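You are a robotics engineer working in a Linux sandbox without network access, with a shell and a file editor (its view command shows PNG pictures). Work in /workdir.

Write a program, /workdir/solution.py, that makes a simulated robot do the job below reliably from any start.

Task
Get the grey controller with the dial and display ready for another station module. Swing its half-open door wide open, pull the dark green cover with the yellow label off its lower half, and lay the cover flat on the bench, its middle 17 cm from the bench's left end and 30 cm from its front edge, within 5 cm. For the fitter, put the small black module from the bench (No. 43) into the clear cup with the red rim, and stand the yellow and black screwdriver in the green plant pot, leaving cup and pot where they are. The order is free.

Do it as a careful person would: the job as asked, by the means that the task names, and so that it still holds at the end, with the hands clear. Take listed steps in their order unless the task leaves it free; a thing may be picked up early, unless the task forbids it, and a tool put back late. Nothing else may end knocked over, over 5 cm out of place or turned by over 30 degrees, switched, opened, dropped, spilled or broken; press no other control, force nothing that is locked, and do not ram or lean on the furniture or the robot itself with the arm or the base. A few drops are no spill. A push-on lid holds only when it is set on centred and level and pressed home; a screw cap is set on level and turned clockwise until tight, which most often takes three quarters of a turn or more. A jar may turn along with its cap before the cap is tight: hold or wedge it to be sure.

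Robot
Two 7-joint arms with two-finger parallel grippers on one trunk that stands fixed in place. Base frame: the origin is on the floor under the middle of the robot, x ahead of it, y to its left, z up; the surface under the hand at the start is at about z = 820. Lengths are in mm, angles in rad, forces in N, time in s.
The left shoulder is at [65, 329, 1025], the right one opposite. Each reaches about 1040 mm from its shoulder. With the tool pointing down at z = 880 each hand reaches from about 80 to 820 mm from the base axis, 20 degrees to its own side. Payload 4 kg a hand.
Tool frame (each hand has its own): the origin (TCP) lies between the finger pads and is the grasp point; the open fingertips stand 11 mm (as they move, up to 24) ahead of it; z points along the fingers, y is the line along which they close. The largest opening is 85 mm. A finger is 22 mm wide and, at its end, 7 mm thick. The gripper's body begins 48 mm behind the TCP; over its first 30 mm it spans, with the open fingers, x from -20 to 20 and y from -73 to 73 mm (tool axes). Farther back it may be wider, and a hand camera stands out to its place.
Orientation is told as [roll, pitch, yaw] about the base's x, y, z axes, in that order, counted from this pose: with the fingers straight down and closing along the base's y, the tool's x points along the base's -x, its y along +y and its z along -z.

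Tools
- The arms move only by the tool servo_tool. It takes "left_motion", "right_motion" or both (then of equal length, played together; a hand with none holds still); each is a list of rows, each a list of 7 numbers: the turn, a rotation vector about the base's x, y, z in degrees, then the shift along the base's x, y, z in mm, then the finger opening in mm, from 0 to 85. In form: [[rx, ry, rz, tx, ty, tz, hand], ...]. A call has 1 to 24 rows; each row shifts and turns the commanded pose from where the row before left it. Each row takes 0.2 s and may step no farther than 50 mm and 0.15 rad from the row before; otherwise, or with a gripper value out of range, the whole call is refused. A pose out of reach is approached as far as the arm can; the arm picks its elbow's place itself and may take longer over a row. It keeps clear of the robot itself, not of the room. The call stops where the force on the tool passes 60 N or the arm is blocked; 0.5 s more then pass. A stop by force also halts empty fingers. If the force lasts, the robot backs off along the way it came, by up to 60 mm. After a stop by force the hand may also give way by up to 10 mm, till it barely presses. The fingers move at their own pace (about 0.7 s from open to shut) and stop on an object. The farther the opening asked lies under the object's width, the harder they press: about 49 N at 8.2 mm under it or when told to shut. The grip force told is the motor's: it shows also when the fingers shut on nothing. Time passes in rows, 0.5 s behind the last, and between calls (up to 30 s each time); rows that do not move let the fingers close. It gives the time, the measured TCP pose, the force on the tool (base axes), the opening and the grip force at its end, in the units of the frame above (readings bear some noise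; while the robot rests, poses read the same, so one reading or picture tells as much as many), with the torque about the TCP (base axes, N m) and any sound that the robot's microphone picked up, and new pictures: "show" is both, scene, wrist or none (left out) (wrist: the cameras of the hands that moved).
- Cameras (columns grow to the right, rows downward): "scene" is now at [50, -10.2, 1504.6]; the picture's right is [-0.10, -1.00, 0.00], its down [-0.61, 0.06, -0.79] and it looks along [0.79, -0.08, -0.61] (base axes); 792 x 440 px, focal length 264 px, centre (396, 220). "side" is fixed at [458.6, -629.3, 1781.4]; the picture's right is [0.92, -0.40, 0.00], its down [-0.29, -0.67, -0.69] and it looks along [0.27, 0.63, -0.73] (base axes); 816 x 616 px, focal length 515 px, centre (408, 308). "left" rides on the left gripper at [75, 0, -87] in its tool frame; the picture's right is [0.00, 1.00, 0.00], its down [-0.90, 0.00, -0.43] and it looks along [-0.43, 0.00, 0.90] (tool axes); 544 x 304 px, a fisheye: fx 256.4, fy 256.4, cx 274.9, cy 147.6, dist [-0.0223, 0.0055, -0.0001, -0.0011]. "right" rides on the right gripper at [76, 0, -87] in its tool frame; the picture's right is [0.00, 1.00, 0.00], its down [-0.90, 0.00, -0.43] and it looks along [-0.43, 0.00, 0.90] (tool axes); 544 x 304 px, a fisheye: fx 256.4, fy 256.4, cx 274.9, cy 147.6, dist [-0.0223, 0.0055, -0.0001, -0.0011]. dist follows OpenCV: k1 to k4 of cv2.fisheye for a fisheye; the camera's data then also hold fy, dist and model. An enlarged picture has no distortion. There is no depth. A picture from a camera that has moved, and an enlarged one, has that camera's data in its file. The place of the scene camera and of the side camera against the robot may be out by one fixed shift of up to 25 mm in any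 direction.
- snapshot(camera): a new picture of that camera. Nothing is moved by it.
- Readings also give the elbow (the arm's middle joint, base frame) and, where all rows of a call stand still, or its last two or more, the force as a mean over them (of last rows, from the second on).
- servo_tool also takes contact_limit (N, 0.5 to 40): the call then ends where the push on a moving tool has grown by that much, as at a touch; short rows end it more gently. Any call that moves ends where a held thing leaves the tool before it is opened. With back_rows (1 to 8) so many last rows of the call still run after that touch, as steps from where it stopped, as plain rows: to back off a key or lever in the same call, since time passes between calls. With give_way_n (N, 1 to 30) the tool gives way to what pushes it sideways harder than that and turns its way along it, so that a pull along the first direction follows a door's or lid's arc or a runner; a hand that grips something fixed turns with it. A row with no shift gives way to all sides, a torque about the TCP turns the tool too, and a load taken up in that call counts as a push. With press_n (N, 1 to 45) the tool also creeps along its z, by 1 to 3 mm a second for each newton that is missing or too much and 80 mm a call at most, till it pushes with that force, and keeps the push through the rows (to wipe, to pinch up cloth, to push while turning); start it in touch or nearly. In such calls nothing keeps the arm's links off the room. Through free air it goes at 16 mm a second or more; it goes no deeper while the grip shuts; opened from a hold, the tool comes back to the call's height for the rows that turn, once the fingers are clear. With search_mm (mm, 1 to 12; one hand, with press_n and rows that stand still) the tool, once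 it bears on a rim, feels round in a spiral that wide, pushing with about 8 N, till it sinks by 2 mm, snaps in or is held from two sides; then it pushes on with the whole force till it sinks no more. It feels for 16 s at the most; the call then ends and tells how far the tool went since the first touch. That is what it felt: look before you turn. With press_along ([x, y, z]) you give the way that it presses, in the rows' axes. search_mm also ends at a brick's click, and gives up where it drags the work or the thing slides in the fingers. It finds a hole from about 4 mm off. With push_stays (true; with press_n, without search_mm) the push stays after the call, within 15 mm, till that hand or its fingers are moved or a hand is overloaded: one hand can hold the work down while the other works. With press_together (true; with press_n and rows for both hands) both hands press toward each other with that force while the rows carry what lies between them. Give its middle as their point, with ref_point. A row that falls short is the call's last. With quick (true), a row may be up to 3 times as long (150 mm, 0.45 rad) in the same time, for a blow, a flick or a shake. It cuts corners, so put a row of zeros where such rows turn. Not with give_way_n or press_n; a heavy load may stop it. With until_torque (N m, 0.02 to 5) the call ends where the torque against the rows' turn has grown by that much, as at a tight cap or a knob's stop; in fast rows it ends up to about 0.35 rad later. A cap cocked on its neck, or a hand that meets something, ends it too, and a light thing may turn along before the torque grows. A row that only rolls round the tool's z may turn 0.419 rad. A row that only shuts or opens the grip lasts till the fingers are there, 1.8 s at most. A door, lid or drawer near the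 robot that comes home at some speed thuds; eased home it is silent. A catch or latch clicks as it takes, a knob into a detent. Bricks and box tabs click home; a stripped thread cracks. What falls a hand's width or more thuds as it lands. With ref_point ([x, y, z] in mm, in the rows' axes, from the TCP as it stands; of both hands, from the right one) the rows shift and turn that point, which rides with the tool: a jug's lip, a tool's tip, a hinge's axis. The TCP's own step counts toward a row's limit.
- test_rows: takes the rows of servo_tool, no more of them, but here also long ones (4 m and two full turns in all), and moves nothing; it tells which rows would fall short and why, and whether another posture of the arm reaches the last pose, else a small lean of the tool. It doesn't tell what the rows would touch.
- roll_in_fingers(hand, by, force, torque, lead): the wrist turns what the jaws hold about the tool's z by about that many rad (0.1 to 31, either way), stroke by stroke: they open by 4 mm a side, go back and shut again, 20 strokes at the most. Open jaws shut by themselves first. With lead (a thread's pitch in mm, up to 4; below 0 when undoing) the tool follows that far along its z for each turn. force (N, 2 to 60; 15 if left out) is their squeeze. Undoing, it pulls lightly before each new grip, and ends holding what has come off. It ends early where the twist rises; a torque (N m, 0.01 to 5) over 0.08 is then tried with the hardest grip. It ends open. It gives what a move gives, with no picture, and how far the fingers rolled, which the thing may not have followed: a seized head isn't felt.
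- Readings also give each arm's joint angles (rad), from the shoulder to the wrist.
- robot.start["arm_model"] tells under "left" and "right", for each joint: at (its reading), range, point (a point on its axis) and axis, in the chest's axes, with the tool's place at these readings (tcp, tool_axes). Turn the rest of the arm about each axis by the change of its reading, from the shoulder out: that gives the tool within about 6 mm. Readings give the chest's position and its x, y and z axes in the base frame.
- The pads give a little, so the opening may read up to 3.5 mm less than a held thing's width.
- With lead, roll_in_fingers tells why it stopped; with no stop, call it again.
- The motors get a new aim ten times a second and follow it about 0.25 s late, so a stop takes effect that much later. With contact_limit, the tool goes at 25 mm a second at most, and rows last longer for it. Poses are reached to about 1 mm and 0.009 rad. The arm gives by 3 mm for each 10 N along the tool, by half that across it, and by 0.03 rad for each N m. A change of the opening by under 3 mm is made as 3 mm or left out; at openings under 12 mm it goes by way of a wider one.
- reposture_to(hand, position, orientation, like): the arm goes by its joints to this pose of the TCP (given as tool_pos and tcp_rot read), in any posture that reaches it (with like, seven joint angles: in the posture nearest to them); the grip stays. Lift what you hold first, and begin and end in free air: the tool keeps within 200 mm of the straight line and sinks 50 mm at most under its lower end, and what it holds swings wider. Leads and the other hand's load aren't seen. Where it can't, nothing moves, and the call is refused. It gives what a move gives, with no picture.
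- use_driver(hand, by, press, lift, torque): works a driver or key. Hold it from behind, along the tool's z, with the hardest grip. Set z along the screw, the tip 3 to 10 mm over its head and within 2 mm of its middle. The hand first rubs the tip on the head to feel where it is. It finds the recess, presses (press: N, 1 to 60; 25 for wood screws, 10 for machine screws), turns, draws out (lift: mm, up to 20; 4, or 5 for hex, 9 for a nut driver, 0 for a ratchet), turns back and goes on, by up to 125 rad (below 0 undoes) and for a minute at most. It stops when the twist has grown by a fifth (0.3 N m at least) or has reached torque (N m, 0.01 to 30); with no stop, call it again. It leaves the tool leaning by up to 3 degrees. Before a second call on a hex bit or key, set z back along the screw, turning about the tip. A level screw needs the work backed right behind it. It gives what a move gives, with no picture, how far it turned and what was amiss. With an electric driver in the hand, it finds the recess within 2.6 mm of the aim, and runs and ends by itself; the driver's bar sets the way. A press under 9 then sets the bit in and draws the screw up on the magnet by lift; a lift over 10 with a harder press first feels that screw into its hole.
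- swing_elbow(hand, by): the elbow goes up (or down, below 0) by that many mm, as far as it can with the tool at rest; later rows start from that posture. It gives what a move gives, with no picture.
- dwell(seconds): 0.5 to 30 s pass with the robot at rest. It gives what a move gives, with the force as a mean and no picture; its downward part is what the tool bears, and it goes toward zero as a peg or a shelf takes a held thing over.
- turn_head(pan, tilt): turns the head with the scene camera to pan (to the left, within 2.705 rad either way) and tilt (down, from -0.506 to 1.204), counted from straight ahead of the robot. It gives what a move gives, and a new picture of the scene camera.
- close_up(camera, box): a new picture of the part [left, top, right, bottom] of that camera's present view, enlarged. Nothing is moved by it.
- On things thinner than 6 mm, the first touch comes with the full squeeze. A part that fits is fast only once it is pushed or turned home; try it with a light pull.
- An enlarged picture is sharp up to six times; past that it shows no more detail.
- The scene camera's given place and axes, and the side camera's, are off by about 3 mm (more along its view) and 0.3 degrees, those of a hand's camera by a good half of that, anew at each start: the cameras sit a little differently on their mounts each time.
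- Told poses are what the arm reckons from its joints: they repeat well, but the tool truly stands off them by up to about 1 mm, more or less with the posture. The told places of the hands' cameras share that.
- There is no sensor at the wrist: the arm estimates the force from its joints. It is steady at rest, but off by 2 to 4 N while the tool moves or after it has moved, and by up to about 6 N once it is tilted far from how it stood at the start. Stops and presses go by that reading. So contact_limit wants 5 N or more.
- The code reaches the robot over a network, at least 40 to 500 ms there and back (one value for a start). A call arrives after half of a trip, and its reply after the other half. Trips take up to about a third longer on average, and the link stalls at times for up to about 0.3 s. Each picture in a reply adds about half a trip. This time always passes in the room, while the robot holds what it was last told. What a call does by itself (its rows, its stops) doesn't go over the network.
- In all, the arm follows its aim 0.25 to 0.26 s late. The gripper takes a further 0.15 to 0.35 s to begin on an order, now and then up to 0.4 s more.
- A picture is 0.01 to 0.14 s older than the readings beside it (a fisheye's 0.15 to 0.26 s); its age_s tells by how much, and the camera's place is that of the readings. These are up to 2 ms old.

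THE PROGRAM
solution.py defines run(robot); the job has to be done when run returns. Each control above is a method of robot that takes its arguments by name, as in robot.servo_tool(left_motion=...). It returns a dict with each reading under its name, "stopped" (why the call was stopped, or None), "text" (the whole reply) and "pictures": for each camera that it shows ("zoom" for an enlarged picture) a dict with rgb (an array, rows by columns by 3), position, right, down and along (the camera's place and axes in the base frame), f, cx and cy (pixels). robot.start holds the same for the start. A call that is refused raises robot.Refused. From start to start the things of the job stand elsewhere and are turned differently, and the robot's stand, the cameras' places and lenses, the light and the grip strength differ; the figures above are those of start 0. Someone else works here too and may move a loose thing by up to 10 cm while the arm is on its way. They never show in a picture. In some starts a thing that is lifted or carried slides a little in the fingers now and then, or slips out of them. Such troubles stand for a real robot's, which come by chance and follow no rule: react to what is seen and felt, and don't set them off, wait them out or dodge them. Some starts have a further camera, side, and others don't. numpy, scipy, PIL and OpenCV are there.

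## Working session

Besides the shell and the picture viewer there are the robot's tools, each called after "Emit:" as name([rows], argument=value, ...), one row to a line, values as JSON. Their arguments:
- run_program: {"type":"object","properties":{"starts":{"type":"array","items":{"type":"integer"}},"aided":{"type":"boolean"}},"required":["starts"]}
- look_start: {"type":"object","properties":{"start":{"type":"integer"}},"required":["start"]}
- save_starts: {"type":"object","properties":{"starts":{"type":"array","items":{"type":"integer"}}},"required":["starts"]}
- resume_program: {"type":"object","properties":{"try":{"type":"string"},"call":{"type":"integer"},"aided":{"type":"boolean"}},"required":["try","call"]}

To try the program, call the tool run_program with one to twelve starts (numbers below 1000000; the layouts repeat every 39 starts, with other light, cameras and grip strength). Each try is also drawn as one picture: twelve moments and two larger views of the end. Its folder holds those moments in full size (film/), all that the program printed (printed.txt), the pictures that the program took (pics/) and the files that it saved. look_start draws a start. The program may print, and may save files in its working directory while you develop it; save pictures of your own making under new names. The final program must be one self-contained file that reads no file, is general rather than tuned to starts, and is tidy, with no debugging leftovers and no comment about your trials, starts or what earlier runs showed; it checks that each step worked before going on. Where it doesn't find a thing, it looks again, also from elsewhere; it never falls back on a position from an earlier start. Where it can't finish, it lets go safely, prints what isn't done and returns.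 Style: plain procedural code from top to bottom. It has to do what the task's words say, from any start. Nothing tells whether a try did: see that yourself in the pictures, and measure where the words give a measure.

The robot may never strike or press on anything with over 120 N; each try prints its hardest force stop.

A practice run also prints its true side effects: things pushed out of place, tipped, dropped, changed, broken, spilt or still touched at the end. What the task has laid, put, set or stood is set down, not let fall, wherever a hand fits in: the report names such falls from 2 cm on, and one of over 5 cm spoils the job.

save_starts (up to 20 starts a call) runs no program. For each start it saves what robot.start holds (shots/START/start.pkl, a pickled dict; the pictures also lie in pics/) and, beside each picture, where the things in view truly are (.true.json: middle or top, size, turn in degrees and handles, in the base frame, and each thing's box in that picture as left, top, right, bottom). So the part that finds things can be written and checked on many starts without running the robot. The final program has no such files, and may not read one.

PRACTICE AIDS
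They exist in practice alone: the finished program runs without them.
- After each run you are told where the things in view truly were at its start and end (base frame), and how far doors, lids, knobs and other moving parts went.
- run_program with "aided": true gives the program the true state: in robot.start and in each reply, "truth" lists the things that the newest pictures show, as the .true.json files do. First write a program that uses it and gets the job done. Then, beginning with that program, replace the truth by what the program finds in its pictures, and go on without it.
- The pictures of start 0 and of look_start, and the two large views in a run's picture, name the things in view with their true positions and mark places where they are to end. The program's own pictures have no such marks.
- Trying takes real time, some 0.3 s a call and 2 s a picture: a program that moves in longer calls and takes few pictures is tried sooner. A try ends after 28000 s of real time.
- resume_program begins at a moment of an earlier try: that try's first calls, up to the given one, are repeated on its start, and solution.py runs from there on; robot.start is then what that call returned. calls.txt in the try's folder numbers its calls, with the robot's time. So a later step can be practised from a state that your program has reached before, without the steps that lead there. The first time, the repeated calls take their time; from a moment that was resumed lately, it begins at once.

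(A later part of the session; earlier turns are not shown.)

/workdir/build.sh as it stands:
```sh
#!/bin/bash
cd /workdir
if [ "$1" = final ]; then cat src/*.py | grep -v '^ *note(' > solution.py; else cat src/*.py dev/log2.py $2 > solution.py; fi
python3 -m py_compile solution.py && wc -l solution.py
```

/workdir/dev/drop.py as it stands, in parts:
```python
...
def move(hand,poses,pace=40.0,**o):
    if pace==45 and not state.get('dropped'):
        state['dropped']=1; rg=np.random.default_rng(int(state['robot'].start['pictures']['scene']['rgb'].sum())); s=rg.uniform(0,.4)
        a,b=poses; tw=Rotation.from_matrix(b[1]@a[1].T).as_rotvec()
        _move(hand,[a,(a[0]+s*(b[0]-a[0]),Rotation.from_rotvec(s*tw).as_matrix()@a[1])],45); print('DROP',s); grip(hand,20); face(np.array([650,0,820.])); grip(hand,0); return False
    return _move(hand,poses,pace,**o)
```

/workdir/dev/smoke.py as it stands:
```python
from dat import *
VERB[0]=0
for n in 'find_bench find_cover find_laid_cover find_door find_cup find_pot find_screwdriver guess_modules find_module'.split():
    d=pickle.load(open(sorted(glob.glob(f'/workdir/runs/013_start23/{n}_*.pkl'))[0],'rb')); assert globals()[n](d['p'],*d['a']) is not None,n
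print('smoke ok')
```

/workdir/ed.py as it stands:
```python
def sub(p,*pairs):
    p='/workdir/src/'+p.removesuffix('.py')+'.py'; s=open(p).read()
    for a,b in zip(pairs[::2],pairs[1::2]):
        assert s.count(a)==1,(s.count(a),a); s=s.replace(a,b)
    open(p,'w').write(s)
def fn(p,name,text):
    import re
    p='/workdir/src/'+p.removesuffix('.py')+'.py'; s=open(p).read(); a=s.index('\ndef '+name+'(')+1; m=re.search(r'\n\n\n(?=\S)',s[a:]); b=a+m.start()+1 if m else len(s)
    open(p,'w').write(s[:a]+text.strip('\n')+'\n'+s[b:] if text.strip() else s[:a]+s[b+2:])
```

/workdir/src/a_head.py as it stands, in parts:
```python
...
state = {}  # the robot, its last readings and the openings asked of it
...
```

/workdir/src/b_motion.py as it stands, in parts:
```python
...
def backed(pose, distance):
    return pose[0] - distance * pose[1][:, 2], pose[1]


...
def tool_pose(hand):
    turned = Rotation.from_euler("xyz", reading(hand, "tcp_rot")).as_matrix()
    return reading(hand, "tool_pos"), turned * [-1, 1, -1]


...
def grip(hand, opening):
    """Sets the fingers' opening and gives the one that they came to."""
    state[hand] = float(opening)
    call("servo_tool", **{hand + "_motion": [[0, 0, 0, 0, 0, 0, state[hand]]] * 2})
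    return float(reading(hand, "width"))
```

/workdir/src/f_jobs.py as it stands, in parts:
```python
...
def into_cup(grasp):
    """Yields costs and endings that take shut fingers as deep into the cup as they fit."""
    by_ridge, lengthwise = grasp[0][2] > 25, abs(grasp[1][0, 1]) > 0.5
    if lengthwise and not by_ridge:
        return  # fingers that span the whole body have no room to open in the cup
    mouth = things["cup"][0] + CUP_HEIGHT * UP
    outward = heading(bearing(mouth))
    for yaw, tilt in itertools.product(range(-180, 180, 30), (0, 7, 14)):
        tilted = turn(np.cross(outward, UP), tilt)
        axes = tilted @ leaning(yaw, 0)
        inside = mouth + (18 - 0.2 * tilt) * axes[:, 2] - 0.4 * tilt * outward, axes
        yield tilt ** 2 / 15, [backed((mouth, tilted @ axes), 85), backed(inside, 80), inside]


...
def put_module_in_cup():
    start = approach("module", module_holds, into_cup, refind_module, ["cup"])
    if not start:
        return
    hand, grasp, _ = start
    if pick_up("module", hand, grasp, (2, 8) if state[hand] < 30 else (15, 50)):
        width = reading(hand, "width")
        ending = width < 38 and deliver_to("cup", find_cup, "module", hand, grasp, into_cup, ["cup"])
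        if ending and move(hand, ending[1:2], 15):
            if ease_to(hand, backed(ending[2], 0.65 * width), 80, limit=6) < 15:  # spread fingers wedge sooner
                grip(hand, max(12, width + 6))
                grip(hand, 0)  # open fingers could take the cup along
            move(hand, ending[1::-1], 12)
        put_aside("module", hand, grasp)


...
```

```bash
cd /workdir; python3 - <<'E'
import glob,re
for f in sorted(glob.glob('runs/0[123]*/printed.txt')):
    L=[l for l in open(f) if re.match(r'\s+\[\d+\] [\d.]+ servo',l)]
    for a,b in zip(L,L[1:]):
        g=lambda l:re.search(r'p\[(.*?)\] w([\d.]+) g([\d.]+) F\[(.*?)\]',l).groups()
        A,B=g(a),g(b); z=float(A[0].split(',')[2])
        if 885<z<930 and float(A[2])>20 and float(B[2])<15 and 3<float(A[1])<25 and float(B[1])>float(A[1]):
            print(f[5:16].strip('/'),A[0].split(',')[0],z,'w',A[1],'Fz',A[3].split(',')[2],'->',B[3].split(',')[2],'dz %.1f'%(float(B[0].split(',')[2])-z),'touch'*('stopped' in a),'STOP'*('stopped' in b))
E
```

```text
010_start0 670.5 896.1 w 4.4 Fz  0.4 ->  -0.5 dz 0.5  
010_start3 656.7 896.9 w 4.3 Fz  -1.2 ->  -1.3 dz 0.1  
010_start4 704.7 897.3 w 4.5 Fz  0.4 ->  0.3 dz 0.3  
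010_start7 533.5 896.3 w 4.4 Fz  2.3 ->  2.0 dz 0.0  
010_start8 524.9 894.8 w 4.4 Fz  1.3 ->  2.0 dz 0.5  
011_start1 592.3 896.2 w 4.5 Fz  1.2 ->  1.5 dz 0.3  
011_start10 670.0 898.3 w 4.4 Fz  0.5 ->  -0.3 dz 0.1  
011_start11 503.1 895.1 w 4.4 Fz  -0.6 ->  -0.2 dz 1.6  
011_start2 488.1 895.7 w 4.3 Fz  -0.3 ->  0.1 dz 0.9  
011_start3 661.2 896.6 w 4.3 Fz  0.3 ->  -0.5 dz 0.3  
011_start7 534.3 897.6 w 4.4 Fz  1.2 ->  1.4 dz 0.3  
012_start12 607.3 895.9 w 4.3 Fz  3.1 ->  3.3 dz 0.4  
012_start13 701.6 896.8 w 4.4 Fz  0.2 ->  0.6 dz 0.0  
012_start14 554.6 895.8 w 4.4 Fz  -0.1 ->  0.7 dz 0.4  
012_start15 606.2 896.2 w 4.5 Fz  -1.6 ->  -1.4 dz 0.0  
012_start16 659.7 896.5 w 4.4 Fz  1.6 ->  0.7 dz 0.5  
012_start19 696.2 898.6 w 4.3 Fz  -1.2 ->  -0.7 dz 0.5  
012_start20 477.4 895.3 w 4.3 Fz  -0.6 ->  -0.5 dz 0.0  
013_start21 509.9 895.9 w 4.3 Fz  1.0 ->  0.8 dz 0.2  
013_start22 533.4 896.1 w 22.3 Fz  3.6 ->  6.4 dz 1.0  
013_start23 587.6 895.7 w 4.4 Fz  3.8 ->  4.1 dz 0.4  
013_start24 704.1 902.5 w 4.3 Fz  0.9 ->  2.9 dz 0.7 touch 
013_start26 563.9 896.5 w 4.3 Fz  1.5 ->  1.8 dz -0.1  
013_start27 742.3 903.1 w 4.4 Fz  10.8 ->  3.2 dz -0.5  
013_start28 643.8 895.8 w 4.5 Fz  0.4 ->  0.6 dz 0.5  
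018_start35 414.7 906.5 w 4.5 Fz  0.2 ->  0.5 dz 0.0  
018_start35 581.9 910.7 w 22.4 Fz  0.7 ->  0.1 dz 0.3  
018_start6 629.5 899.1 w 4.3 Fz  -0.4 ->  0.0 dz 0.2  
024_start37 552.0 912.7 w 22.5 Fz  1.7 ->  1.9 dz 0.4  
025_start10 667.9 913.2 w 22.4 Fz  0.3 ->  0.4 dz -0.1  
025_start34 619.9 915.1 w 4.3 Fz  0.5 ->  0.0 dz -0.1  
025_start34 637.9 910.7 w 22.4 Fz  -0.7 ->  -0.4 dz -0.1  
025_start37 551.9 911.2 w 22.5 Fz  2.1 ->  2.3 dz 0.0  
029_start21 704.8 901.1 w 4.3 Fz  -1.0 ->  -0.9 dz 1.3  
029_start22 646.0 899.0 w 4.6 Fz  -0.5 ->  -0.8 dz 0.3  
029_start25 591.5 900.3 w 4.4 Fz  0.7 ->  0.8 dz 0.4  
029_start6 630.1 898.5 w 4.3 Fz  -1.2 ->  -1.0 dz 0.8  
033_start16 660.0 900.0 w 4.4 Fz  -0.4 ->  0.0 dz 0.3  
033_start19 690.3 900.5 w 4.3 Fz  -0.8 ->  -0.5 dz 0.1  
033_start23 587.3 899.2 w 4.4 Fz  2.7 ->  2.9 dz 0.4  
```

```bash
cd /workdir; cat > /tmp/e4.py <<'E'
from ed import *
sub('f_jobs.py','(18 - 0.2 * tilt)','(17 - 0.8 * tilt)',
'''                grip(hand, max(12, width + 6))
''','''                if state["readings"]["stopped"]:
                    move(hand, [backed(tool_pose(hand), 6)], 5)
                grip(hand, max(12, width + 6))
''')
E
PYTHONPATH=/workdir python3 /tmp/e4.py; for r in runs/015_*; do echo "$r: $(grep '== bearings' $r/printed.txt | cut -c19-50) $(grep 'T terminal cover' $r/printed.txt | sed 's/  T terminal cover//' | head -8 | tr '\n' ';')"; done; cat dev/drop.py
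```

```text
runs/015_start29: oal [494. 219. 823.] mount [ 880  [874.0, 70.0, 1224.0] -90.0 90 ; [849.0, 65.0, 1225.0] -90.0 89 ; [815.0, 70.0, 1220.0] -90.0 87 ; [822.0, 131.0, 852.0] -82.0 28 ; [818.0, 129.0, 845.0] -81.0 18 ;
runs/015_start30: oal [489. 168. 823.] mount [ 881  [874.0, 20.0, 1224.0] -90.0 90 ; [849.0, 16.0, 1223.0] -89.0 90 ; [799.0, 35.0, 1207.0] -90.0 82 ; [718.0, 51.0, 829.0] -126.0 0 ; [717.0, 49.0, 853.0] -126.0 0 ; [709.0, 52.0, 865.0] -126.0 1 ; [489.0, 165.0, 874.0] -90.0 0 ; [489.0, 165.0, 829.0] -90.0 1 ;
runs/015_start32: oal [541.84 118.22 823.  ] mount  [924.0, -30.0, 1224.0] -90.0 90 ; [900.0, -29.0, 1223.0] -90.0 90 ; [827.0, -8.0, 1202.0] -90.0 77 ; [852.0, -21.0, 859.0] -59.0 127 ; [847.0, -9.0, 826.0] -105.0 168 ;
runs/015_start35: oal [591.42 117.94 823.  ] mount  [974.0, -30.0, 1224.0] -90.0 90 ; [949.0, -29.0, 1223.0] -90.0 90 ; [886.0, -14.0, 1205.0] -90.0 79 ; [882.0, -46.0, 829.0] -93.0 0 ;
# ---- dev: deliberate drop of the cover, to practise the recovery
_move=move
STEPS={k:v for k,v in STEPS.items() if 'door' in k or 'cover' in k}
def move(hand,poses,pace=40.0,**o):
    if pace==45 and not state.get('dropped'):
        state['dropped']=1; rg=np.random.default_rng(int(state['robot'].start['pictures']['scene']['rgb'].sum())); s=rg.uniform(0,.4)
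        a,b=poses; tw=Rotation.from_matrix(b[1]@a[1].T).as_rotvec()
        _move(hand,[a,(a[0]+s*(b[0]-a[0]),Rotation.from_rotvec(s*tw).as_matrix()@a[1])],45); print('DROP',s); grip(hand,20); face(np.array([650,0,820.])); grip(hand,0); return False
    return _move(hand,poses,pace,**o)
```

```bash
cd /workdir; ./build.sh dev; (cd dev; OMP_NUM_THREADS=1 timeout 350 python3 -W ignore smoke.py 2>&1 | tail -2); ./build.sh final; cp solution.py dev/final_v5.py; diff dev/final_v3.py solution.py | grep '^>' ; python3 -m pyflakes solution.py 2>&1 | head; awk 'length>120' solution.py | wc -l; grep -nE "truth|open\(|pickle|print\(" solution.py
```

```text
1446 solution.py
smoke ok
1389 solution.py
> def find_cup(picture, window, least=0.2):
>     """The pose of the upright cup's foot, if at least such a share of its red rim shows, or None."""
>     return (np.array([*places[best][:2], BENCH_Z]), np.eye(3)) if match[best] > least else None
>         finders = {"cup": lambda: find_cup(overview, work_area(), 0.42),
>         elif share_of(look(hand), "dark", things[name][0] + block([-6] * 3, [6] * 3)) < 0.3:
>             break
>     there = move(hand, [backed(hold, 35)], 15) and ease_to(hand, hold, 35) < 5
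>     if there and name == "screwdriver" and by_handle(grasp):  # the fingers can't feel a shift along its length
>         seen = refind_screwdriver(hand, things[name])
>         there = seen is None or np.linalg.norm(seen[0] - things[name][0]) < 18
>     if there and widths[0] < grip(hand, 0) < widths[1]:
>         inside = mouth + (17 - 0.8 * tilt) * axes[:, 2] - 0.4 * tilt * outward, axes
>                 if state["readings"]["stopped"]:
>                     move(hand, [backed(tool_pose(hand), 6)], 5)
>     if pick_up("screwdriver", hand, grasp, (28, 40) if by_handle(grasp) else (2, 9)):
>         half_level = Rotation.from_matrix([hold[1], at_goal[1]]).mean().as_matrix()
>         for height, swerve in itertools.product((230, 200), (80, 0)):
>             first, last = backed(hold, 50), raised(at_goal, height)
>             midway = (first[0] + last[0]) / 2 + swerve * heading(bench_yaw() + 90), half_level
>             over_things = sum(max(200 - distance, 0) for _, distance in neighbours("cover", midway[0]))
>             yield (230 - height) / 5 + swerve / 80 + over_things / 6, hold, 30, [first, midway, last]
> def pull_off(hand, hold):
>     """Feels for the cover's face, grips its fin and pulls it free. Tells whether the hand has it."""
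>     ease_to(hand, backed(hold, -8), 50, limit=6)
>     move(hand, [backed(tool_pose(hand), 1.5)], 5)
>     before = tool_pose(hand)[0]
>     if not 2 < grip(hand, 0) < 9:
>         return False
>     place, axes = tool_pose(hand)
>     centred = 2 * place - before  # the arm's aim follows to where the fin has drawn the hand
>     clear_of_catch = centred + things["cover"][1] @ [-8, -1, 25]
>     return move(hand, [(centred, axes), (clear_of_catch, axes)], 5) and holding(hand)
> 
> 
>     hold = compose(things["cover"], grasp)
>     if not (move(hand, [backed(hold, 40)], 15) and pull_off(hand, hold)):
>         let_go(hand, 30, [backed(hold, 110)])
>         return
>     del room["cover"]
>     things["cover"] = cover_goal()
>     ending = move(hand, lift, 45) and deliver("cover", hand, grasp, onto_goal(grasp))
>     if ending:
>         ease_to(hand, raised(ending[1], -2), 50, limit=20)
>         state["cover set down"] = holding(hand)
>         let_go(hand, 30, ending[2:])
>     put_aside("cover", hand, grasp)
python3.13: No module named pyflakes
0
481:def footprint(places):
642:        middle, length, width, yaw = footprint(places[patch])
721:        middle, length, _, _ = footprint(places[patch])
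740:    prints = [footprint(places[patch]) for patch in patches(tidied(dark > 0.5, 5, 11), 350)]
788:        middle, length, width, yaw = footprint(points)
1130:def door_is_open():
1385:        print("The robot refused a call:", refusal)
1389:    print("Not done: " + "; ".join(undone) if undone else "All done.")
```

Emit:
run_program(starts=[241,242,243,244,245,246,247,248,249,258,261,265])

```text
start 241: the program ran to its end; ended at 276 s after 126 calls; force stops 0; side effects: none; picture: runs/036_start241/film.png
truly, at the start (base frame, mm): controller door middle [725.0, 149.0, 1277.0], turned to 80.0 degrees (shut 0.0, open 165.0); terminal cover middle [874.0, -30.0, 1224.0], turned -90.0 degrees; bench top top [565.0, -480.0, 820.0], turned -90.0 degrees; station module middle [613.0, 75.0, 837.0], turned -82.0 degrees; catch cup middle [533.0, -62.0, 868.0], turned -65.0 degrees; flat screwdriver middle [334.0, 39.0, 835.0], turned -37.0 degrees; plastic plant pot middle [483.0, -280.0, 880.0], turned 177.0 degrees; door latch middle [603.0, 134.0, 1258.0], turned to 0.0 degrees (shut 90.0, open 0.0); block battery middle [616.0, -249.0, 828.0], turned -70.0 degrees; sponge middle [330.0, -600.0, 836.0]
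truly, at the end (base frame, mm): controller door middle [839.0, 307.0, 1277.0], turned to 160.1 degrees (shut 0.0, open 165.0); terminal cover middle [486.0, 117.0, 829.0], turned -90.0 degrees; bench top top [565.0, -480.0, 820.0], turned -90.0 degrees; station module middle [542.0, -59.0, 835.0], turned -53.0 degrees; catch cup middle [534.0, -59.0, 868.0], turned -66.0 degrees; flat screwdriver middle [496.0, -248.0, 922.0], turned -118.0 degrees; plastic plant pot middle [483.0, -280.0, 880.0], turned 178.0 degrees; insulating tape middle [300.0, -800.0, 829.0], turned -90.0 degrees; sponge middle [330.0, -600.0, 836.0]; cross screwdriver middle [270.0, -1050.0, 835.0], turned -90.0 degrees; barbed elbow middle [487.0, -902.0, 831.0], turned -90.0 degrees; pipe offcut middle [500.0, -760.0, 828.0], turned -60.0 degrees; barbed tee middle [487.0, -968.0, 831.0], turned -90.0 degrees
truly, parts that move: controller door turns from 0 (shut) to 165 (open) degrees: 80 at the start, 80 to 160.1 on the way, 160.1 at the end; door latch turns from 90 (shut) to 0 (open) degrees: 0 at the start, 0 to 0 on the way, 0 at the end; drip timer door turns from 0 (shut) to 115 (open) degrees: 0 at the start, 0 to 0 on the way, 0 at the end; controller dial turns from 0 (shut) to 315 (open) degrees: 0 at the start, 0 to 0 on the way, 0 at the end; station one bleed lever turns from 0 (shut) to 90 (open) degrees: 0 at the start, 0 to 0 on the way, 0 at the end; controller start button slides from 0 (shut) to 2 (open) mm: -0 at the start, -0 to -0 on the way, -0 at the end; receiver antenna turns from 0 (shut) to 90 (open) degrees: 0 at the start, 0 to 0 on the way, 0 at the end; program slider slides from 0 (shut) to 20 (open) mm: 0 at the start, 0 to 0 on the way, 0 at the end
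All done.

start 242: the program ran to its end; ended at 270 s after 127 calls; force stops 0; side effects: none; picture: runs/036_start242/film.png
truly, at the start (base frame, mm): controller door middle [725.0, 149.0, 1277.0], turned to 80.0 degrees (shut 0.0, open 165.0); terminal cover middle [874.0, -30.0, 1224.0], turned -90.0 degrees; bench top top [565.0, -480.0, 820.0], turned -90.0 degrees; station module middle [613.0, 75.0, 837.0], turned -82.0 degrees; catch cup middle [529.0, -51.0, 868.0], turned 154.0 degrees; flat screwdriver middle [309.0, 161.0, 835.0], turned 93.0 degrees; plastic plant pot middle [484.0, -259.0, 880.0], turned 34.0 degrees; door latch middle [603.0, 134.0, 1258.0], turned to 0.0 degrees (shut 90.0, open 0.0); block battery middle [616.0, -249.0, 828.0], turned -70.0 degrees; sponge middle [330.0, -600.0, 836.0]
truly, at the end (base frame, mm): controller door middle [836.0, 306.0, 1277.0], turned to 159.0 degrees (shut 0.0, open 165.0); terminal cover middle [485.0, 115.0, 829.0], turned -90.0 degrees; bench top top [565.0, -480.0, 820.0], turned -90.0 degrees; station module middle [527.0, -47.0, 835.0], turned 145.0 degrees; catch cup middle [528.0, -47.0, 868.0], turned 153.0 degrees; flat screwdriver middle [485.0, -221.0, 926.0], turned -90.0 degrees; plastic plant pot middle [484.0, -260.0, 880.0], turned 34.0 degrees; insulating tape middle [300.0, -800.0, 829.0], turned -90.0 degrees; sponge middle [330.0, -600.0, 836.0]; cross screwdriver middle [270.0, -1050.0, 835.0], turned -90.0 degrees; barbed elbow middle [487.0, -902.0, 831.0], turned -90.0 degrees; pipe offcut middle [500.0, -760.0, 828.0], turned -60.0 degrees; barbed tee middle [487.0, -968.0, 831.0], turned -90.0 degrees
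truly, parts that move: controller door turns from 0 (shut) to 165 (open) degrees: 80 at the start, 80 to 159 on the way, 159 at the end; door latch turns from 90 (shut) to 0 (open) degrees: 0 at the start, 0 to 0 on the way, 0 at the end; drip timer door turns from 0 (shut) to 115 (open) degrees: 0 at the start, 0 to 0 on the way, 0 at the end; controller dial turns from 0 (shut) to 315 (open) degrees: 0 at the start, 0 to 0 on the way, 0 at the end; station one bleed lever turns from 0 (shut) to 90 (open) degrees: 0 at the start, 0 to 0 on the way, 0 at the end; program slider slides from 0 (shut) to 20 (open) mm: 0 at the start, 0 to 0 on the way, 0 at the end; receiver antenna turns from 0 (shut) to 90 (open) degrees: 0 at the start, 0 to 0 on the way, 0 at the end; power switch turns from -11 (shut) to 11 (open) degrees: -11 at the start, -11 to -11 on the way, -11 at the end
All done.

start 243: the program ran to its end; ended at 319 s after 129 calls; force stops 0; side effects: none; picture: runs/036_start243/film.png
truly, at the start (base frame, mm): controller door middle [775.0, 199.0, 1277.0], turned to 80.0 degrees (shut 0.0, open 165.0); terminal cover middle [924.0, 20.0, 1224.0], turned -90.0 degrees; bench top top [615.0, -430.0, 820.0], turned -90.0 degrees; station module middle [663.0, 125.0, 837.0], turned -82.0 degrees; catch cup middle [632.0, -105.0, 868.0], turned 173.0 degrees; flat screwdriver middle [402.0, 225.0, 835.0], turned 46.0 degrees; plastic plant pot middle [499.0, -373.0, 880.0], turned 167.0 degrees; door latch middle [653.0, 184.0, 1258.0], turned to 0.0 degrees (shut 90.0, open 0.0); sponge middle [380.0, -550.0, 836.0]; block battery middle [666.0, -199.0, 828.0], turned -70.0 degrees
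truly, at the end (base frame, mm): controller door middle [892.0, 358.0, 1277.0], turned to 161.4 degrees (shut 0.0, open 165.0); terminal cover middle [545.0, 165.0, 829.0], turned -90.0 degrees; bench top top [615.0, -430.0, 820.0], turned -90.0 degrees; station module middle [633.0, -113.0, 841.0], turned -6.0 degrees; catch cup middle [633.0, -111.0, 868.0], turned 171.0 degrees; flat screwdriver middle [522.0, -340.0, 927.0], turned -122.0 degrees; plastic plant pot middle [499.0, -373.0, 880.0], turned 168.0 degrees; insulating tape middle [350.0, -750.0, 829.0], turned -90.0 degrees; cross screwdriver middle [320.0, -1000.0, 835.0], turned -90.0 degrees; sponge middle [380.0, -550.0, 836.0]; barbed elbow middle [537.0, -852.0, 831.0], turned -90.0 degrees
truly, parts that move: controller door turns from 0 (shut) to 165 (open) degrees: 80 at the start, 80 to 161.4 on the way, 161.4 at the end; door latch turns from 90 (shut) to 0 (open) degrees: 0 at the start, 0 to 0 on the way, 0 at the end; drip timer door turns from 0 (shut) to 115 (open) degrees: 0 at the start, 0 to 0 on the way, 0 at the end; station one bleed lever turns from 0 (shut) to 90 (open) degrees: 0 at the start, 0 to 0 on the way, 0 at the end; controller dial turns from 0 (shut) to 315 (open) degrees: 0 at the start, 0 to 0 on the way, 0 at the end; rain bypass switch slides from 0 (shut) to 13 (open) mm: -0 at the start, -0 to -0 on the way, -0 at the end; receiver antenna turns from 0 (shut) to 90 (open) degrees: 0 at the start, 0 to 0 on the way, 0 at the end; program slider slides from 0 (shut) to 20 (open) mm: 0 at the start, 0 to 0 on the way, 0 at the end
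All done.

start 244: the program ran to its end; ended at 284 s after 136 calls; force stops 0; side effects: none; picture: runs/036_start244/film.png
truly, at the start (base frame, mm): controller door middle [725.0, 149.0, 1277.0], turned to 80.0 degrees (shut 0.0, open 165.0); terminal cover middle [874.0, -30.0, 1224.0], turned -90.0 degrees; bench top top [565.0, -480.0, 820.0], turned -90.0 degrees; station module middle [613.0, 75.0, 837.0], turned -82.0 degrees; catch cup middle [670.0, -7.0, 868.0], turned 71.0 degrees; flat screwdriver middle [246.0, 42.0, 835.0], turned 120.0 degrees; plastic plant pot middle [471.0, -222.0, 880.0], turned 35.0 degrees; door latch middle [603.0, 134.0, 1258.0], turned to 0.0 degrees (shut 90.0, open 0.0); block battery middle [616.0, -249.0, 828.0], turned -70.0 degrees; sponge middle [330.0, -600.0, 836.0]
truly, at the end (base frame, mm): controller door middle [836.0, 306.0, 1277.0], turned to 159.1 degrees (shut 0.0, open 165.0); terminal cover middle [483.0, 117.0, 829.0], turned -90.0 degrees; bench top top [565.0, -480.0, 820.0], turned -90.0 degrees; station module middle [659.0, -12.0, 835.0], turned 13.0 degrees; catch cup middle [661.0, -11.0, 868.0], turned 46.0 degrees; flat screwdriver middle [469.0, -262.0, 927.0], turned 92.0 degrees; plastic plant pot middle [471.0, -222.0, 880.0], turned 34.0 degrees; insulating tape middle [300.0, -800.0, 829.0], turned -90.0 degrees; sponge middle [330.0, -600.0, 836.0]; cross screwdriver middle [270.0, -1050.0, 835.0], turned -90.0 degrees; barbed elbow middle [487.0, -902.0, 831.0], turned -90.0 degrees; pipe offcut middle [500.0, -760.0, 828.0], turned -60.0 degrees; barbed tee middle [487.0, -968.0, 831.0], turned -90.0 degrees
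truly, parts that move: controller door turns from 0 (shut) to 165 (open) degrees: 80 at the start, 80 to 159.1 on the way, 159.1 at the end; door latch turns from 90 (shut) to 0 (open) degrees: 0 at the start, 0 to 0 on the way, 0 at the end; controller dial turns from 0 (shut) to 315 (open) degrees: 0 at the start, 0 to 0 on the way, 0 at the end; drip timer door turns from 0 (shut) to 115 (open) degrees: 0 at the start, 0 to 0 on the way, 0 at the end; station one bleed lever turns from 0 (shut) to 90 (open) degrees: 0 at the start, 0 to 0 on the way, 0 at the end; receiver antenna turns from 0 (shut) to 90 (open) degrees: 0 at the start, 0 to 0 on the way, 0 at the end; controller start button slides from 0 (shut) to 2 (open) mm: -0 at the start, -0 to -0 on the way, -0 at the end; next button slides from 0 (shut) to 2 (open) mm: -0 at the start, -0 to -0 on the way, -0 at the end
All done.

start 245: the program ran to its end; ended at 356 s after 151 calls; force stops 0; side effects: none; picture: runs/036_start245/film.png
truly, at the start (base frame, mm): controller door middle [725.0, 149.0, 1277.0], turned to 80.0 degrees (shut 0.0, open 165.0); terminal cover middle [874.0, -30.0, 1224.0], turned -90.0 degrees; bench top top [565.0, -480.0, 820.0], turned -90.0 degrees; station module middle [613.0, 75.0, 837.0], turned -82.0 degrees; catch cup middle [503.0, -99.0, 868.0], turned -27.0 degrees; flat screwdriver middle [344.0, 54.0, 835.0], turned 98.0 degrees; plastic plant pot middle [603.0, -389.0, 880.0], turned -51.0 degrees; door latch middle [603.0, 134.0, 1258.0], turned to 0.0 degrees (shut 90.0, open 0.0); block battery middle [616.0, -249.0, 828.0], turned -70.0 degrees; sponge middle [330.0, -600.0, 836.0]
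truly, at the end (base frame, mm): controller door middle [840.0, 307.0, 1277.0], turned to 160.7 degrees (shut 0.0, open 165.0); terminal cover middle [488.0, 114.0, 829.0], turned -90.0 degrees; bench top top [565.0, -480.0, 820.0], turned -90.0 degrees; station module middle [500.0, -94.0, 841.0], turned 171.0 degrees; catch cup middle [502.0, -97.0, 868.0], turned -27.0 degrees; flat screwdriver middle [624.0, -421.0, 926.0], turned 117.0 degrees; plastic plant pot middle [603.0, -388.0, 880.0], turned -51.0 degrees; insulating tape middle [300.0, -800.0, 829.0], turned -90.0 degrees; sponge middle [330.0, -600.0, 836.0]; cross screwdriver middle [270.0, -1050.0, 835.0], turned -90.0 degrees; barbed elbow middle [487.0, -902.0, 831.0], turned -90.0 degrees; pipe offcut middle [500.0, -760.0, 828.0], turned -60.0 degrees; barbed tee middle [487.0, -968.0, 831.0], turned -90.0 degrees
truly, parts that move: controller door turns from 0 (shut) to 165 (open) degrees: 80 at the start, 80 to 160.7 on the way, 160.7 at the end; door latch turns from 90 (shut) to 0 (open) degrees: 0 at the start, 0 to 0 on the way, 0 at the end; drip timer door turns from 0 (shut) to 115 (open) degrees: 0 at the start, 0 to 0 on the way, 0 at the end; station one bleed lever turns from 0 (shut) to 90 (open) degrees: 0 at the start, 0 to 0 on the way, 0 at the end; controller dial turns from 0 (shut) to 315 (open) degrees: 0 at the start, 0 to 0 on the way, 0 at the end; receiver antenna turns from 0 (shut) to 90 (open) degrees: 0 at the start, 0 to 0 on the way, 0 at the end; controller start button slides from 0 (shut) to 2 (open) mm: -0 at the start, -0 to -0 on the way, -0 at the end; next button slides from 0 (shut) to 2 (open) mm: -0 at the start, -0 to -0 on the way, -0 at the end
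All done.

start 246: the program ran to its end; ended at 292 s after 130 calls; force stops 0; side effects: none; picture: runs/036_start246/film.png
truly, at the start (base frame, mm): controller door middle [725.0, 149.0, 1277.0], turned to 80.0 degrees (shut 0.0, open 165.0); terminal cover middle [874.0, -30.0, 1224.0], turned -90.0 degrees; bench top top [565.0, -480.0, 820.0], turned -90.0 degrees; station module middle [613.0, 75.0, 837.0], turned -82.0 degrees; catch cup middle [606.0, -131.0, 868.0], turned 66.0 degrees; flat screwdriver middle [287.0, 51.0, 835.0], turned 11.0 degrees; plastic plant pot middle [441.0, -154.0, 880.0], turned 82.0 degrees; door latch middle [603.0, 134.0, 1258.0], turned to 0.0 degrees (shut 90.0, open 0.0); block battery middle [616.0, -249.0, 828.0], turned -70.0 degrees; sponge middle [330.0, -600.0, 836.0]
truly, at the end (base frame, mm): controller door middle [838.0, 307.0, 1277.0], turned to 159.8 degrees (shut 0.0, open 165.0); terminal cover middle [490.0, 115.0, 829.0], turned -90.0 degrees; bench top top [565.0, -480.0, 820.0], turned -90.0 degrees; station module middle [611.0, -128.0, 841.0], turned 104.0 degrees; catch cup middle [610.0, -129.0, 868.0], turned 66.0 degrees; flat screwdriver middle [482.0, -155.0, 923.0], turned -177.0 degrees; plastic plant pot middle [441.0, -154.0, 880.0], turned 82.0 degrees; insulating tape middle [300.0, -800.0, 829.0], turned -90.0 degrees; sponge middle [330.0, -600.0, 836.0]; cross screwdriver middle [270.0, -1050.0, 835.0], turned -90.0 degrees; barbed elbow middle [487.0, -902.0, 831.0], turned -90.0 degrees; pipe offcut middle [500.0, -760.0, 828.0], turned -60.0 degrees; barbed tee middle [487.0, -968.0, 831.0], turned -90.0 degrees
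truly, parts that move: controller door turns from 0 (shut) to 165 (open) degrees: 80 at the start, 80 to 159.8 on the way, 159.8 at the end; door latch turns from 90 (shut) to 0 (open) degrees: 0 at the start, 0 to 0 on the way, 0 at the end; rain bypass switch slides from 0 (shut) to 13 (open) mm: -0 at the start, -0 to -0 on the way, -0 at the end; drip timer door turns from 0 (shut) to 115 (open) degrees: 0 at the start, 0 to 0 on the way, 0 at the end; controller dial turns from 0 (shut) to 315 (open) degrees: 0 at the start, 0 to 0 on the way, 0 at the end; station one bleed lever turns from 0 (shut) to 90 (open) degrees: 0 at the start, 0 to 0 on the way, 0 at the end; receiver antenna turns from 0 (shut) to 90 (open) degrees: 0 at the start, 0 to 0 on the way, 0 at the end; controller start button slides from 0 (shut) to 2 (open) mm: -0 at the start, -0 to -0 on the way, -0 at the end
All done.

start 247: the program ran to its end; ended at 274 s after 127 calls; force stops 0; side effects: none; picture: runs/036_start247/film.png
truly, at the start (base frame, mm): controller door middle [775.0, 199.0, 1277.0], turned to 80.0 degrees (shut 0.0, open 165.0); terminal cover middle [924.0, 20.0, 1224.0], turned -90.0 degrees; bench top top [615.0, -430.0, 820.0], turned -90.0 degrees; station module middle [663.0, 125.0, 837.0], turned -82.0 degrees; catch cup middle [701.0, -63.0, 868.0], turned 121.0 degrees; flat screwdriver middle [344.0, -64.0, 835.0], turned -47.0 degrees; plastic plant pot middle [513.0, -172.0, 880.0], turned -178.0 degrees; door latch middle [653.0, 184.0, 1258.0], turned to 0.0 degrees (shut 90.0, open 0.0); sponge middle [380.0, -550.0, 836.0]; block battery middle [666.0, -199.0, 828.0], turned -70.0 degrees
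truly, at the end (base frame, mm): controller door middle [890.0, 357.0, 1277.0], turned to 160.5 degrees (shut 0.0, open 165.0); terminal cover middle [537.0, 166.0, 829.0], turned -90.0 degrees; bench top top [615.0, -430.0, 820.0], turned -90.0 degrees; station module middle [707.0, -54.0, 841.0], turned 119.0 degrees; catch cup middle [705.0, -57.0, 868.0], turned 120.0 degrees; flat screwdriver middle [530.0, -137.0, 926.0], turned -124.0 degrees; plastic plant pot middle [513.0, -172.0, 880.0], turned -178.0 degrees; insulating tape middle [350.0, -750.0, 829.0], turned -90.0 degrees; cross screwdriver middle [320.0, -1000.0, 835.0], turned -90.0 degrees; sponge middle [380.0, -550.0, 836.0]; barbed elbow middle [537.0, -852.0, 831.0], turned -90.0 degrees
truly, parts that move: controller door turns from 0 (shut) to 165 (open) degrees: 80 at the start, 80 to 160.5 on the way, 160.5 at the end; door latch turns from 90 (shut) to 0 (open) degrees: 0 at the start, 0 to 0 on the way, 0 at the end; drip timer door turns from 0 (shut) to 115 (open) degrees: 0 at the start, 0 to 0 on the way, 0 at the end; station one bleed lever turns from 0 (shut) to 90 (open) degrees: 0 at the start, 0 to 0 on the way, 0 at the end; controller dial turns from 0 (shut) to 315 (open) degrees: 0 at the start, 0 to 0 on the way, 0 at the end; controller start button slides from 0 (shut) to 2 (open) mm: -0 at the start, -0 to -0 on the way, -0 at the end; next button slides from 0 (shut) to 2 (open) mm: -0 at the start, -0 to -0 on the way, -0 at the end; program slider slides from 0 (shut) to 20 (open) mm: 0 at the start, 0 to 0 on the way, 0 at the end
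All done.

start 248: the program ran to its end; ended at 320 s after 152 calls; force stops 0; side effects: none; picture: runs/036_start248/film.png
truly, at the start (base frame, mm): controller door middle [775.0, 199.0, 1277.0], turned to 80.0 degrees (shut 0.0, open 165.0); terminal cover middle [924.0, 20.0, 1224.0], turned -90.0 degrees; bench top top [615.0, -430.0, 820.0], turned -90.0 degrees; station module middle [663.0, 125.0, 837.0], turned -82.0 degrees; catch cup middle [554.0, -68.0, 868.0], turned 135.0 degrees; flat screwdriver middle [303.0, -222.0, 835.0], turned -115.0 degrees; plastic plant pot middle [679.0, -379.0, 880.0], turned 110.0 degrees; door latch middle [653.0, 184.0, 1258.0], turned to 0.0 degrees (shut 90.0, open 0.0); sponge middle [380.0, -550.0, 836.0]; block battery middle [666.0, -199.0, 828.0], turned -70.0 degrees
truly, at the end (base frame, mm): controller door middle [892.0, 358.0, 1277.0], turned to 161.3 degrees (shut 0.0, open 165.0); terminal cover middle [540.0, 163.0, 829.0], turned -90.0 degrees; bench top top [615.0, -430.0, 820.0], turned -90.0 degrees; station module middle [558.0, -71.0, 846.0], turned 118.0 degrees; catch cup middle [554.0, -68.0, 868.0], turned 135.0 degrees; flat screwdriver middle [699.0, -414.0, 927.0], turned 120.0 degrees; plastic plant pot middle [679.0, -379.0, 880.0], turned 110.0 degrees; insulating tape middle [350.0, -750.0, 829.0], turned -90.0 degrees; cross screwdriver middle [320.0, -1000.0, 835.0], turned -90.0 degrees; sponge middle [380.0, -550.0, 836.0]; barbed elbow middle [537.0, -852.0, 831.0], turned -90.0 degrees
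truly, parts that move: controller door turns from 0 (shut) to 165 (open) degrees: 80 at the start, 80 to 161.3 on the way, 161.3 at the end; door latch turns from 90 (shut) to 0 (open) degrees: 0 at the start, 0 to 0 on the way, 0 at the end; drip timer door turns from 0 (shut) to 115 (open) degrees: 0 at the start, 0 to 0 on the way, 0 at the end; station one bleed lever turns from 0 (shut) to 90 (open) degrees: 0 at the start, 0 to 0 on the way, 0 at the end; controller dial turns from 0 (shut) to 315 (open) degrees: 0 at the start, 0 to 0 on the way, 0 at the end; receiver antenna turns from 0 (shut) to 90 (open) degrees: 0 at the start, 0 to 0 on the way, 0 at the end; rain sensor test pin slides from 0 (shut) to 4 (open) mm: -0 at the start, -0 to -0 on the way, -0 at the end; program slider slides from 0 (shut) to 20 (open) mm: 0 at the start, 0 to 0 on the way, 0 at the end
All done.

start 249: the program ran to its end; ended at 319 s after 134 calls; force stops 0; side effects: none; picture: runs/036_start249/film.png
truly, at the start (base frame, mm): controller door middle [725.0, 99.0, 1277.0], turned to 80.0 degrees (shut 0.0, open 165.0); terminal cover middle [874.0, -80.0, 1224.0], turned -90.0 degrees; bench top top [565.0, -530.0, 820.0], turned -90.0 degrees; station module middle [613.0, 25.0, 837.0], turned -82.0 degrees; catch cup middle [602.0, -161.0, 868.0], turned 131.0 degrees; flat screwdriver middle [308.0, 47.0, 835.0], turned 4.0 degrees; plastic plant pot middle [615.0, -505.0, 880.0], turned 72.0 degrees; door latch middle [603.0, 84.0, 1258.0], turned to 0.0 degrees (shut 90.0, open 0.0); block battery middle [616.0, -299.0, 828.0], turned -70.0 degrees; sponge middle [330.0, -650.0, 836.0]
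truly, at the end (base frame, mm): controller door middle [837.0, 257.0, 1277.0], turned to 159.6 degrees (shut 0.0, open 165.0); terminal cover middle [483.0, 65.0, 829.0], turned -90.0 degrees; bench top top [565.0, -530.0, 820.0], turned -90.0 degrees; station module middle [608.0, -169.0, 841.0], turned -20.0 degrees; catch cup middle [602.0, -165.0, 868.0], turned 132.0 degrees; flat screwdriver middle [647.0, -481.0, 923.0], turned -146.0 degrees; plastic plant pot middle [615.0, -505.0, 880.0], turned 72.0 degrees; insulating tape middle [300.0, -850.0, 829.0], turned -90.0 degrees; sponge middle [330.0, -650.0, 836.0]; pipe offcut middle [500.0, -810.0, 828.0], turned -60.0 degrees; cross screwdriver middle [270.0, -1100.0, 835.0], turned -90.0 degrees; barbed elbow middle [487.0, -952.0, 831.0], turned -90.0 degrees
truly, parts that move: controller door turns from 0 (shut) to 165 (open) degrees: 80 at the start, 80 to 159.6 on the way, 159.6 at the end; door latch turns from 90 (shut) to 0 (open) degrees: 0 at the start, 0 to 0 on the way, 0 at the end; controller dial turns from 0 (shut) to 315 (open) degrees: 0 at the start, 0 to 0 on the way, 0 at the end; controller start button slides from 0 (shut) to 2 (open) mm: -0 at the start, -0 to -0 on the way, -0 at the end; drip timer door turns from 0 (shut) to 115 (open) degrees: 0 at the start, 0 to 0 on the way, 0 at the end; next button slides from 0 (shut) to 2 (open) mm: -0 at the start, -0 to -0 on the way, -0 at the end; program slider slides from 0 (shut) to 20 (open) mm: 0 at the start, 0 to 0 on the way, 0 at the end; plus button slides from 0 (shut) to 2 (open) mm: -0 at the start, -0 to -0 on the way, -0 at the end
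All done.

start 258: the program ran to its end; ended at 282 s after 120 calls; force stops 0; side effects: none; picture: runs/036_start258/film.png
truly, at the start (base frame, mm): controller door middle [775.0, 199.0, 1277.0], turned to 80.0 degrees (shut 0.0, open 165.0); terminal cover middle [924.0, 20.0, 1224.0], turned -90.0 degrees; bench top top [615.0, -430.0, 820.0], turned -90.0 degrees; station module middle [663.0, 125.0, 837.0], turned -82.0 degrees; catch cup middle [706.0, -40.0, 868.0], turned 34.0 degrees; flat screwdriver middle [411.0, 39.0, 835.0], turned -76.0 degrees; plastic plant pot middle [513.0, -437.0, 880.0], turned -155.0 degrees; door latch middle [653.0, 184.0, 1258.0], turned to 0.0 degrees (shut 90.0, open 0.0); sponge middle [380.0, -550.0, 836.0]; block battery middle [666.0, -199.0, 828.0], turned -70.0 degrees
truly, at the end (base frame, mm): controller door middle [892.0, 358.0, 1277.0], turned to 161.4 degrees (shut 0.0, open 165.0); terminal cover middle [546.0, 170.0, 829.0], turned -90.0 degrees; bench top top [615.0, -430.0, 820.0], turned -90.0 degrees; station module middle [707.0, -48.0, 835.0], turned -166.0 degrees; catch cup middle [707.0, -48.0, 868.0], turned 34.0 degrees; flat screwdriver middle [550.0, -417.0, 927.0], turned -153.0 degrees; plastic plant pot middle [515.0, -436.0, 880.0], turned -155.0 degrees; insulating tape middle [350.0, -750.0, 829.0], turned -90.0 degrees; cross screwdriver middle [320.0, -1000.0, 835.0], turned -90.0 degrees; sponge middle [380.0, -550.0, 836.0]; barbed elbow middle [537.0, -852.0, 831.0], turned -90.0 degrees
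truly, parts that move: controller door turns from 0 (shut) to 165 (open) degrees: 80 at the start, 80 to 161.4 on the way, 161.4 at the end; door latch turns from 90 (shut) to 0 (open) degrees: 0 at the start, 0 to 0 on the way, 0 at the end; station one bleed lever turns from 0 (shut) to 90 (open) degrees: 0 at the start, 0 to 0 on the way, 0 at the end; drip timer door turns from 0 (shut) to 115 (open) degrees: 0 at the start, 0 to 0 on the way, 0 at the end; rain bypass switch slides from 0 (shut) to 13 (open) mm: -0 at the start, -0 to -0 on the way, -0 at the end; controller dial turns from 0 (shut) to 315 (open) degrees: 0 at the start, 0 to 0 on the way, 0 at the end; receiver antenna turns from 0 (shut) to 90 (open) degrees: 0 at the start, 0 to 0 on the way, 0 at the end; controller start button slides from 0 (shut) to 2 (open) mm: -0 at the start, -0 to -0 on the way, -0 at the end
All done.

start 261: the program ran to its end; ended at 298 s after 144 calls; force stops 0; side effects: none; picture: runs/036_start261/film.png
truly, at the start (base frame, mm): controller door middle [775.0, 199.0, 1277.0], turned to 80.0 degrees (shut 0.0, open 165.0); terminal cover middle [924.0, 20.0, 1224.0], turned -90.0 degrees; bench top top [615.0, -430.0, 820.0], turned -90.0 degrees; station module middle [663.0, 125.0, 837.0], turned -82.0 degrees; catch cup middle [744.0, -38.0, 868.0], turned 5.0 degrees; flat screwdriver middle [412.0, -82.0, 835.0], turned 46.0 degrees; plastic plant pot middle [577.0, -380.0, 880.0], turned -83.0 degrees; door latch middle [653.0, 184.0, 1258.0], turned to 0.0 degrees (shut 90.0, open 0.0); sponge middle [380.0, -550.0, 836.0]; block battery middle [666.0, -199.0, 828.0], turned -70.0 degrees
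truly, at the end (base frame, mm): controller door middle [891.0, 358.0, 1277.0], turned to 161.0 degrees (shut 0.0, open 165.0); terminal cover middle [543.0, 165.0, 829.0], turned -90.0 degrees; bench top top [615.0, -430.0, 820.0], turned -90.0 degrees; station module middle [744.0, -40.0, 841.0], turned -84.0 degrees; catch cup middle [749.0, -40.0, 868.0], turned 6.0 degrees; flat screwdriver middle [613.0, -361.0, 927.0], turned -146.0 degrees; plastic plant pot middle [577.0, -380.0, 880.0], turned -83.0 degrees; insulating tape middle [350.0, -750.0, 829.0], turned -90.0 degrees; cross screwdriver middle [320.0, -1000.0, 835.0], turned -90.0 degrees; sponge middle [380.0, -550.0, 836.0]; barbed elbow middle [537.0, -852.0, 831.0], turned -90.0 degrees
truly, parts that move: controller door turns from 0 (shut) to 165 (open) degrees: 80 at the start, 80 to 161 on the way, 161 at the end; door latch turns from 90 (shut) to 0 (open) degrees: 0 at the start, 0 to 0 on the way, 0 at the end; rain bypass switch slides from 0 (shut) to 13 (open) mm: -0 at the start, -0 to -0 on the way, -0 at the end; station one bleed lever turns from 0 (shut) to 90 (open) degrees: 0 at the start, 0 to 0 on the way, 0 at the end; controller dial turns from 0 (shut) to 315 (open) degrees: 0 at the start, 0 to 0 on the way, 0 at the end; drip timer door turns from 0 (shut) to 115 (open) degrees: 0 at the start, 0 to 0 on the way, 0 at the end; receiver antenna turns from 0 (shut) to 90 (open) degrees: 0 at the start, 0 to 0 on the way, 0 at the end; rain sensor test pin slides from 0 (shut) to 4 (open) mm: -0 at the start, -0 to -0 on the way, -0 at the end
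All done.

start 265: the program ran to its end; ended at 294 s after 138 calls; force stops 0; side effects: none; picture: runs/036_start265/film.png
truly, at the start (base frame, mm): controller door middle [775.0, 199.0, 1277.0], turned to 80.0 degrees (shut 0.0, open 165.0); terminal cover middle [924.0, 20.0, 1224.0], turned -90.0 degrees; bench top top [615.0, -430.0, 820.0], turned -90.0 degrees; station module middle [663.0, 125.0, 837.0], turned -82.0 degrees; catch cup middle [743.0, -11.0, 868.0], turned 77.0 degrees; flat screwdriver middle [307.0, -225.0, 835.0], turned 112.0 degrees; plastic plant pot middle [534.0, -65.0, 880.0], turned 87.0 degrees; door latch middle [653.0, 184.0, 1258.0], turned to 0.0 degrees (shut 90.0, open 0.0); sponge middle [380.0, -550.0, 836.0]; block battery middle [666.0, -199.0, 828.0], turned -70.0 degrees
truly, at the end (base frame, mm): controller door middle [896.0, 358.0, 1277.0], turned to 162.7 degrees (shut 0.0, open 165.0); terminal cover middle [552.0, 169.0, 829.0], turned -90.0 degrees; bench top top [615.0, -430.0, 820.0], turned -90.0 degrees; station module middle [736.0, -10.0, 835.0], turned 69.0 degrees; catch cup middle [742.0, -8.0, 868.0], turned 72.0 degrees; flat screwdriver middle [564.0, -32.0, 927.0], turned -120.0 degrees; plastic plant pot middle [538.0, -63.0, 880.0], turned 89.0 degrees; insulating tape middle [350.0, -750.0, 829.0], turned -90.0 degrees; cross screwdriver middle [320.0, -1000.0, 835.0], turned -90.0 degrees; sponge middle [380.0, -550.0, 836.0]; barbed elbow middle [537.0, -852.0, 831.0], turned -90.0 degrees
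truly, parts that move: controller door turns from 0 (shut) to 165 (open) degrees: 80 at the start, 80 to 162.7 on the way, 162.7 at the end; door latch turns from 90 (shut) to 0 (open) degrees: 0 at the start, 0 to 0 on the way, 0 at the end; station one bleed lever turns from 0 (shut) to 90 (open) degrees: 0 at the start, 0 to 0 on the way, 0 at the end; drip timer door turns from 0 (shut) to 115 (open) degrees: 0 at the start, 0 to 0 on the way, 0 at the end; rain bypass switch slides from 0 (shut) to 13 (open) mm: -0 at the start, -0 to -0 on the way, -0 at the end; controller dial turns from 0 (shut) to 315 (open) degrees: 0 at the start, 0 to 0 on the way, 0 at the end; receiver antenna turns from 0 (shut) to 90 (open) degrees: 0 at the start, 0 to 0 on the way, 0 at the end; rain sensor test pin slides from 0 (shut) to 4 (open) mm: -0 at the start, -0 to -0 on the way, -0 at the end
All done.
```

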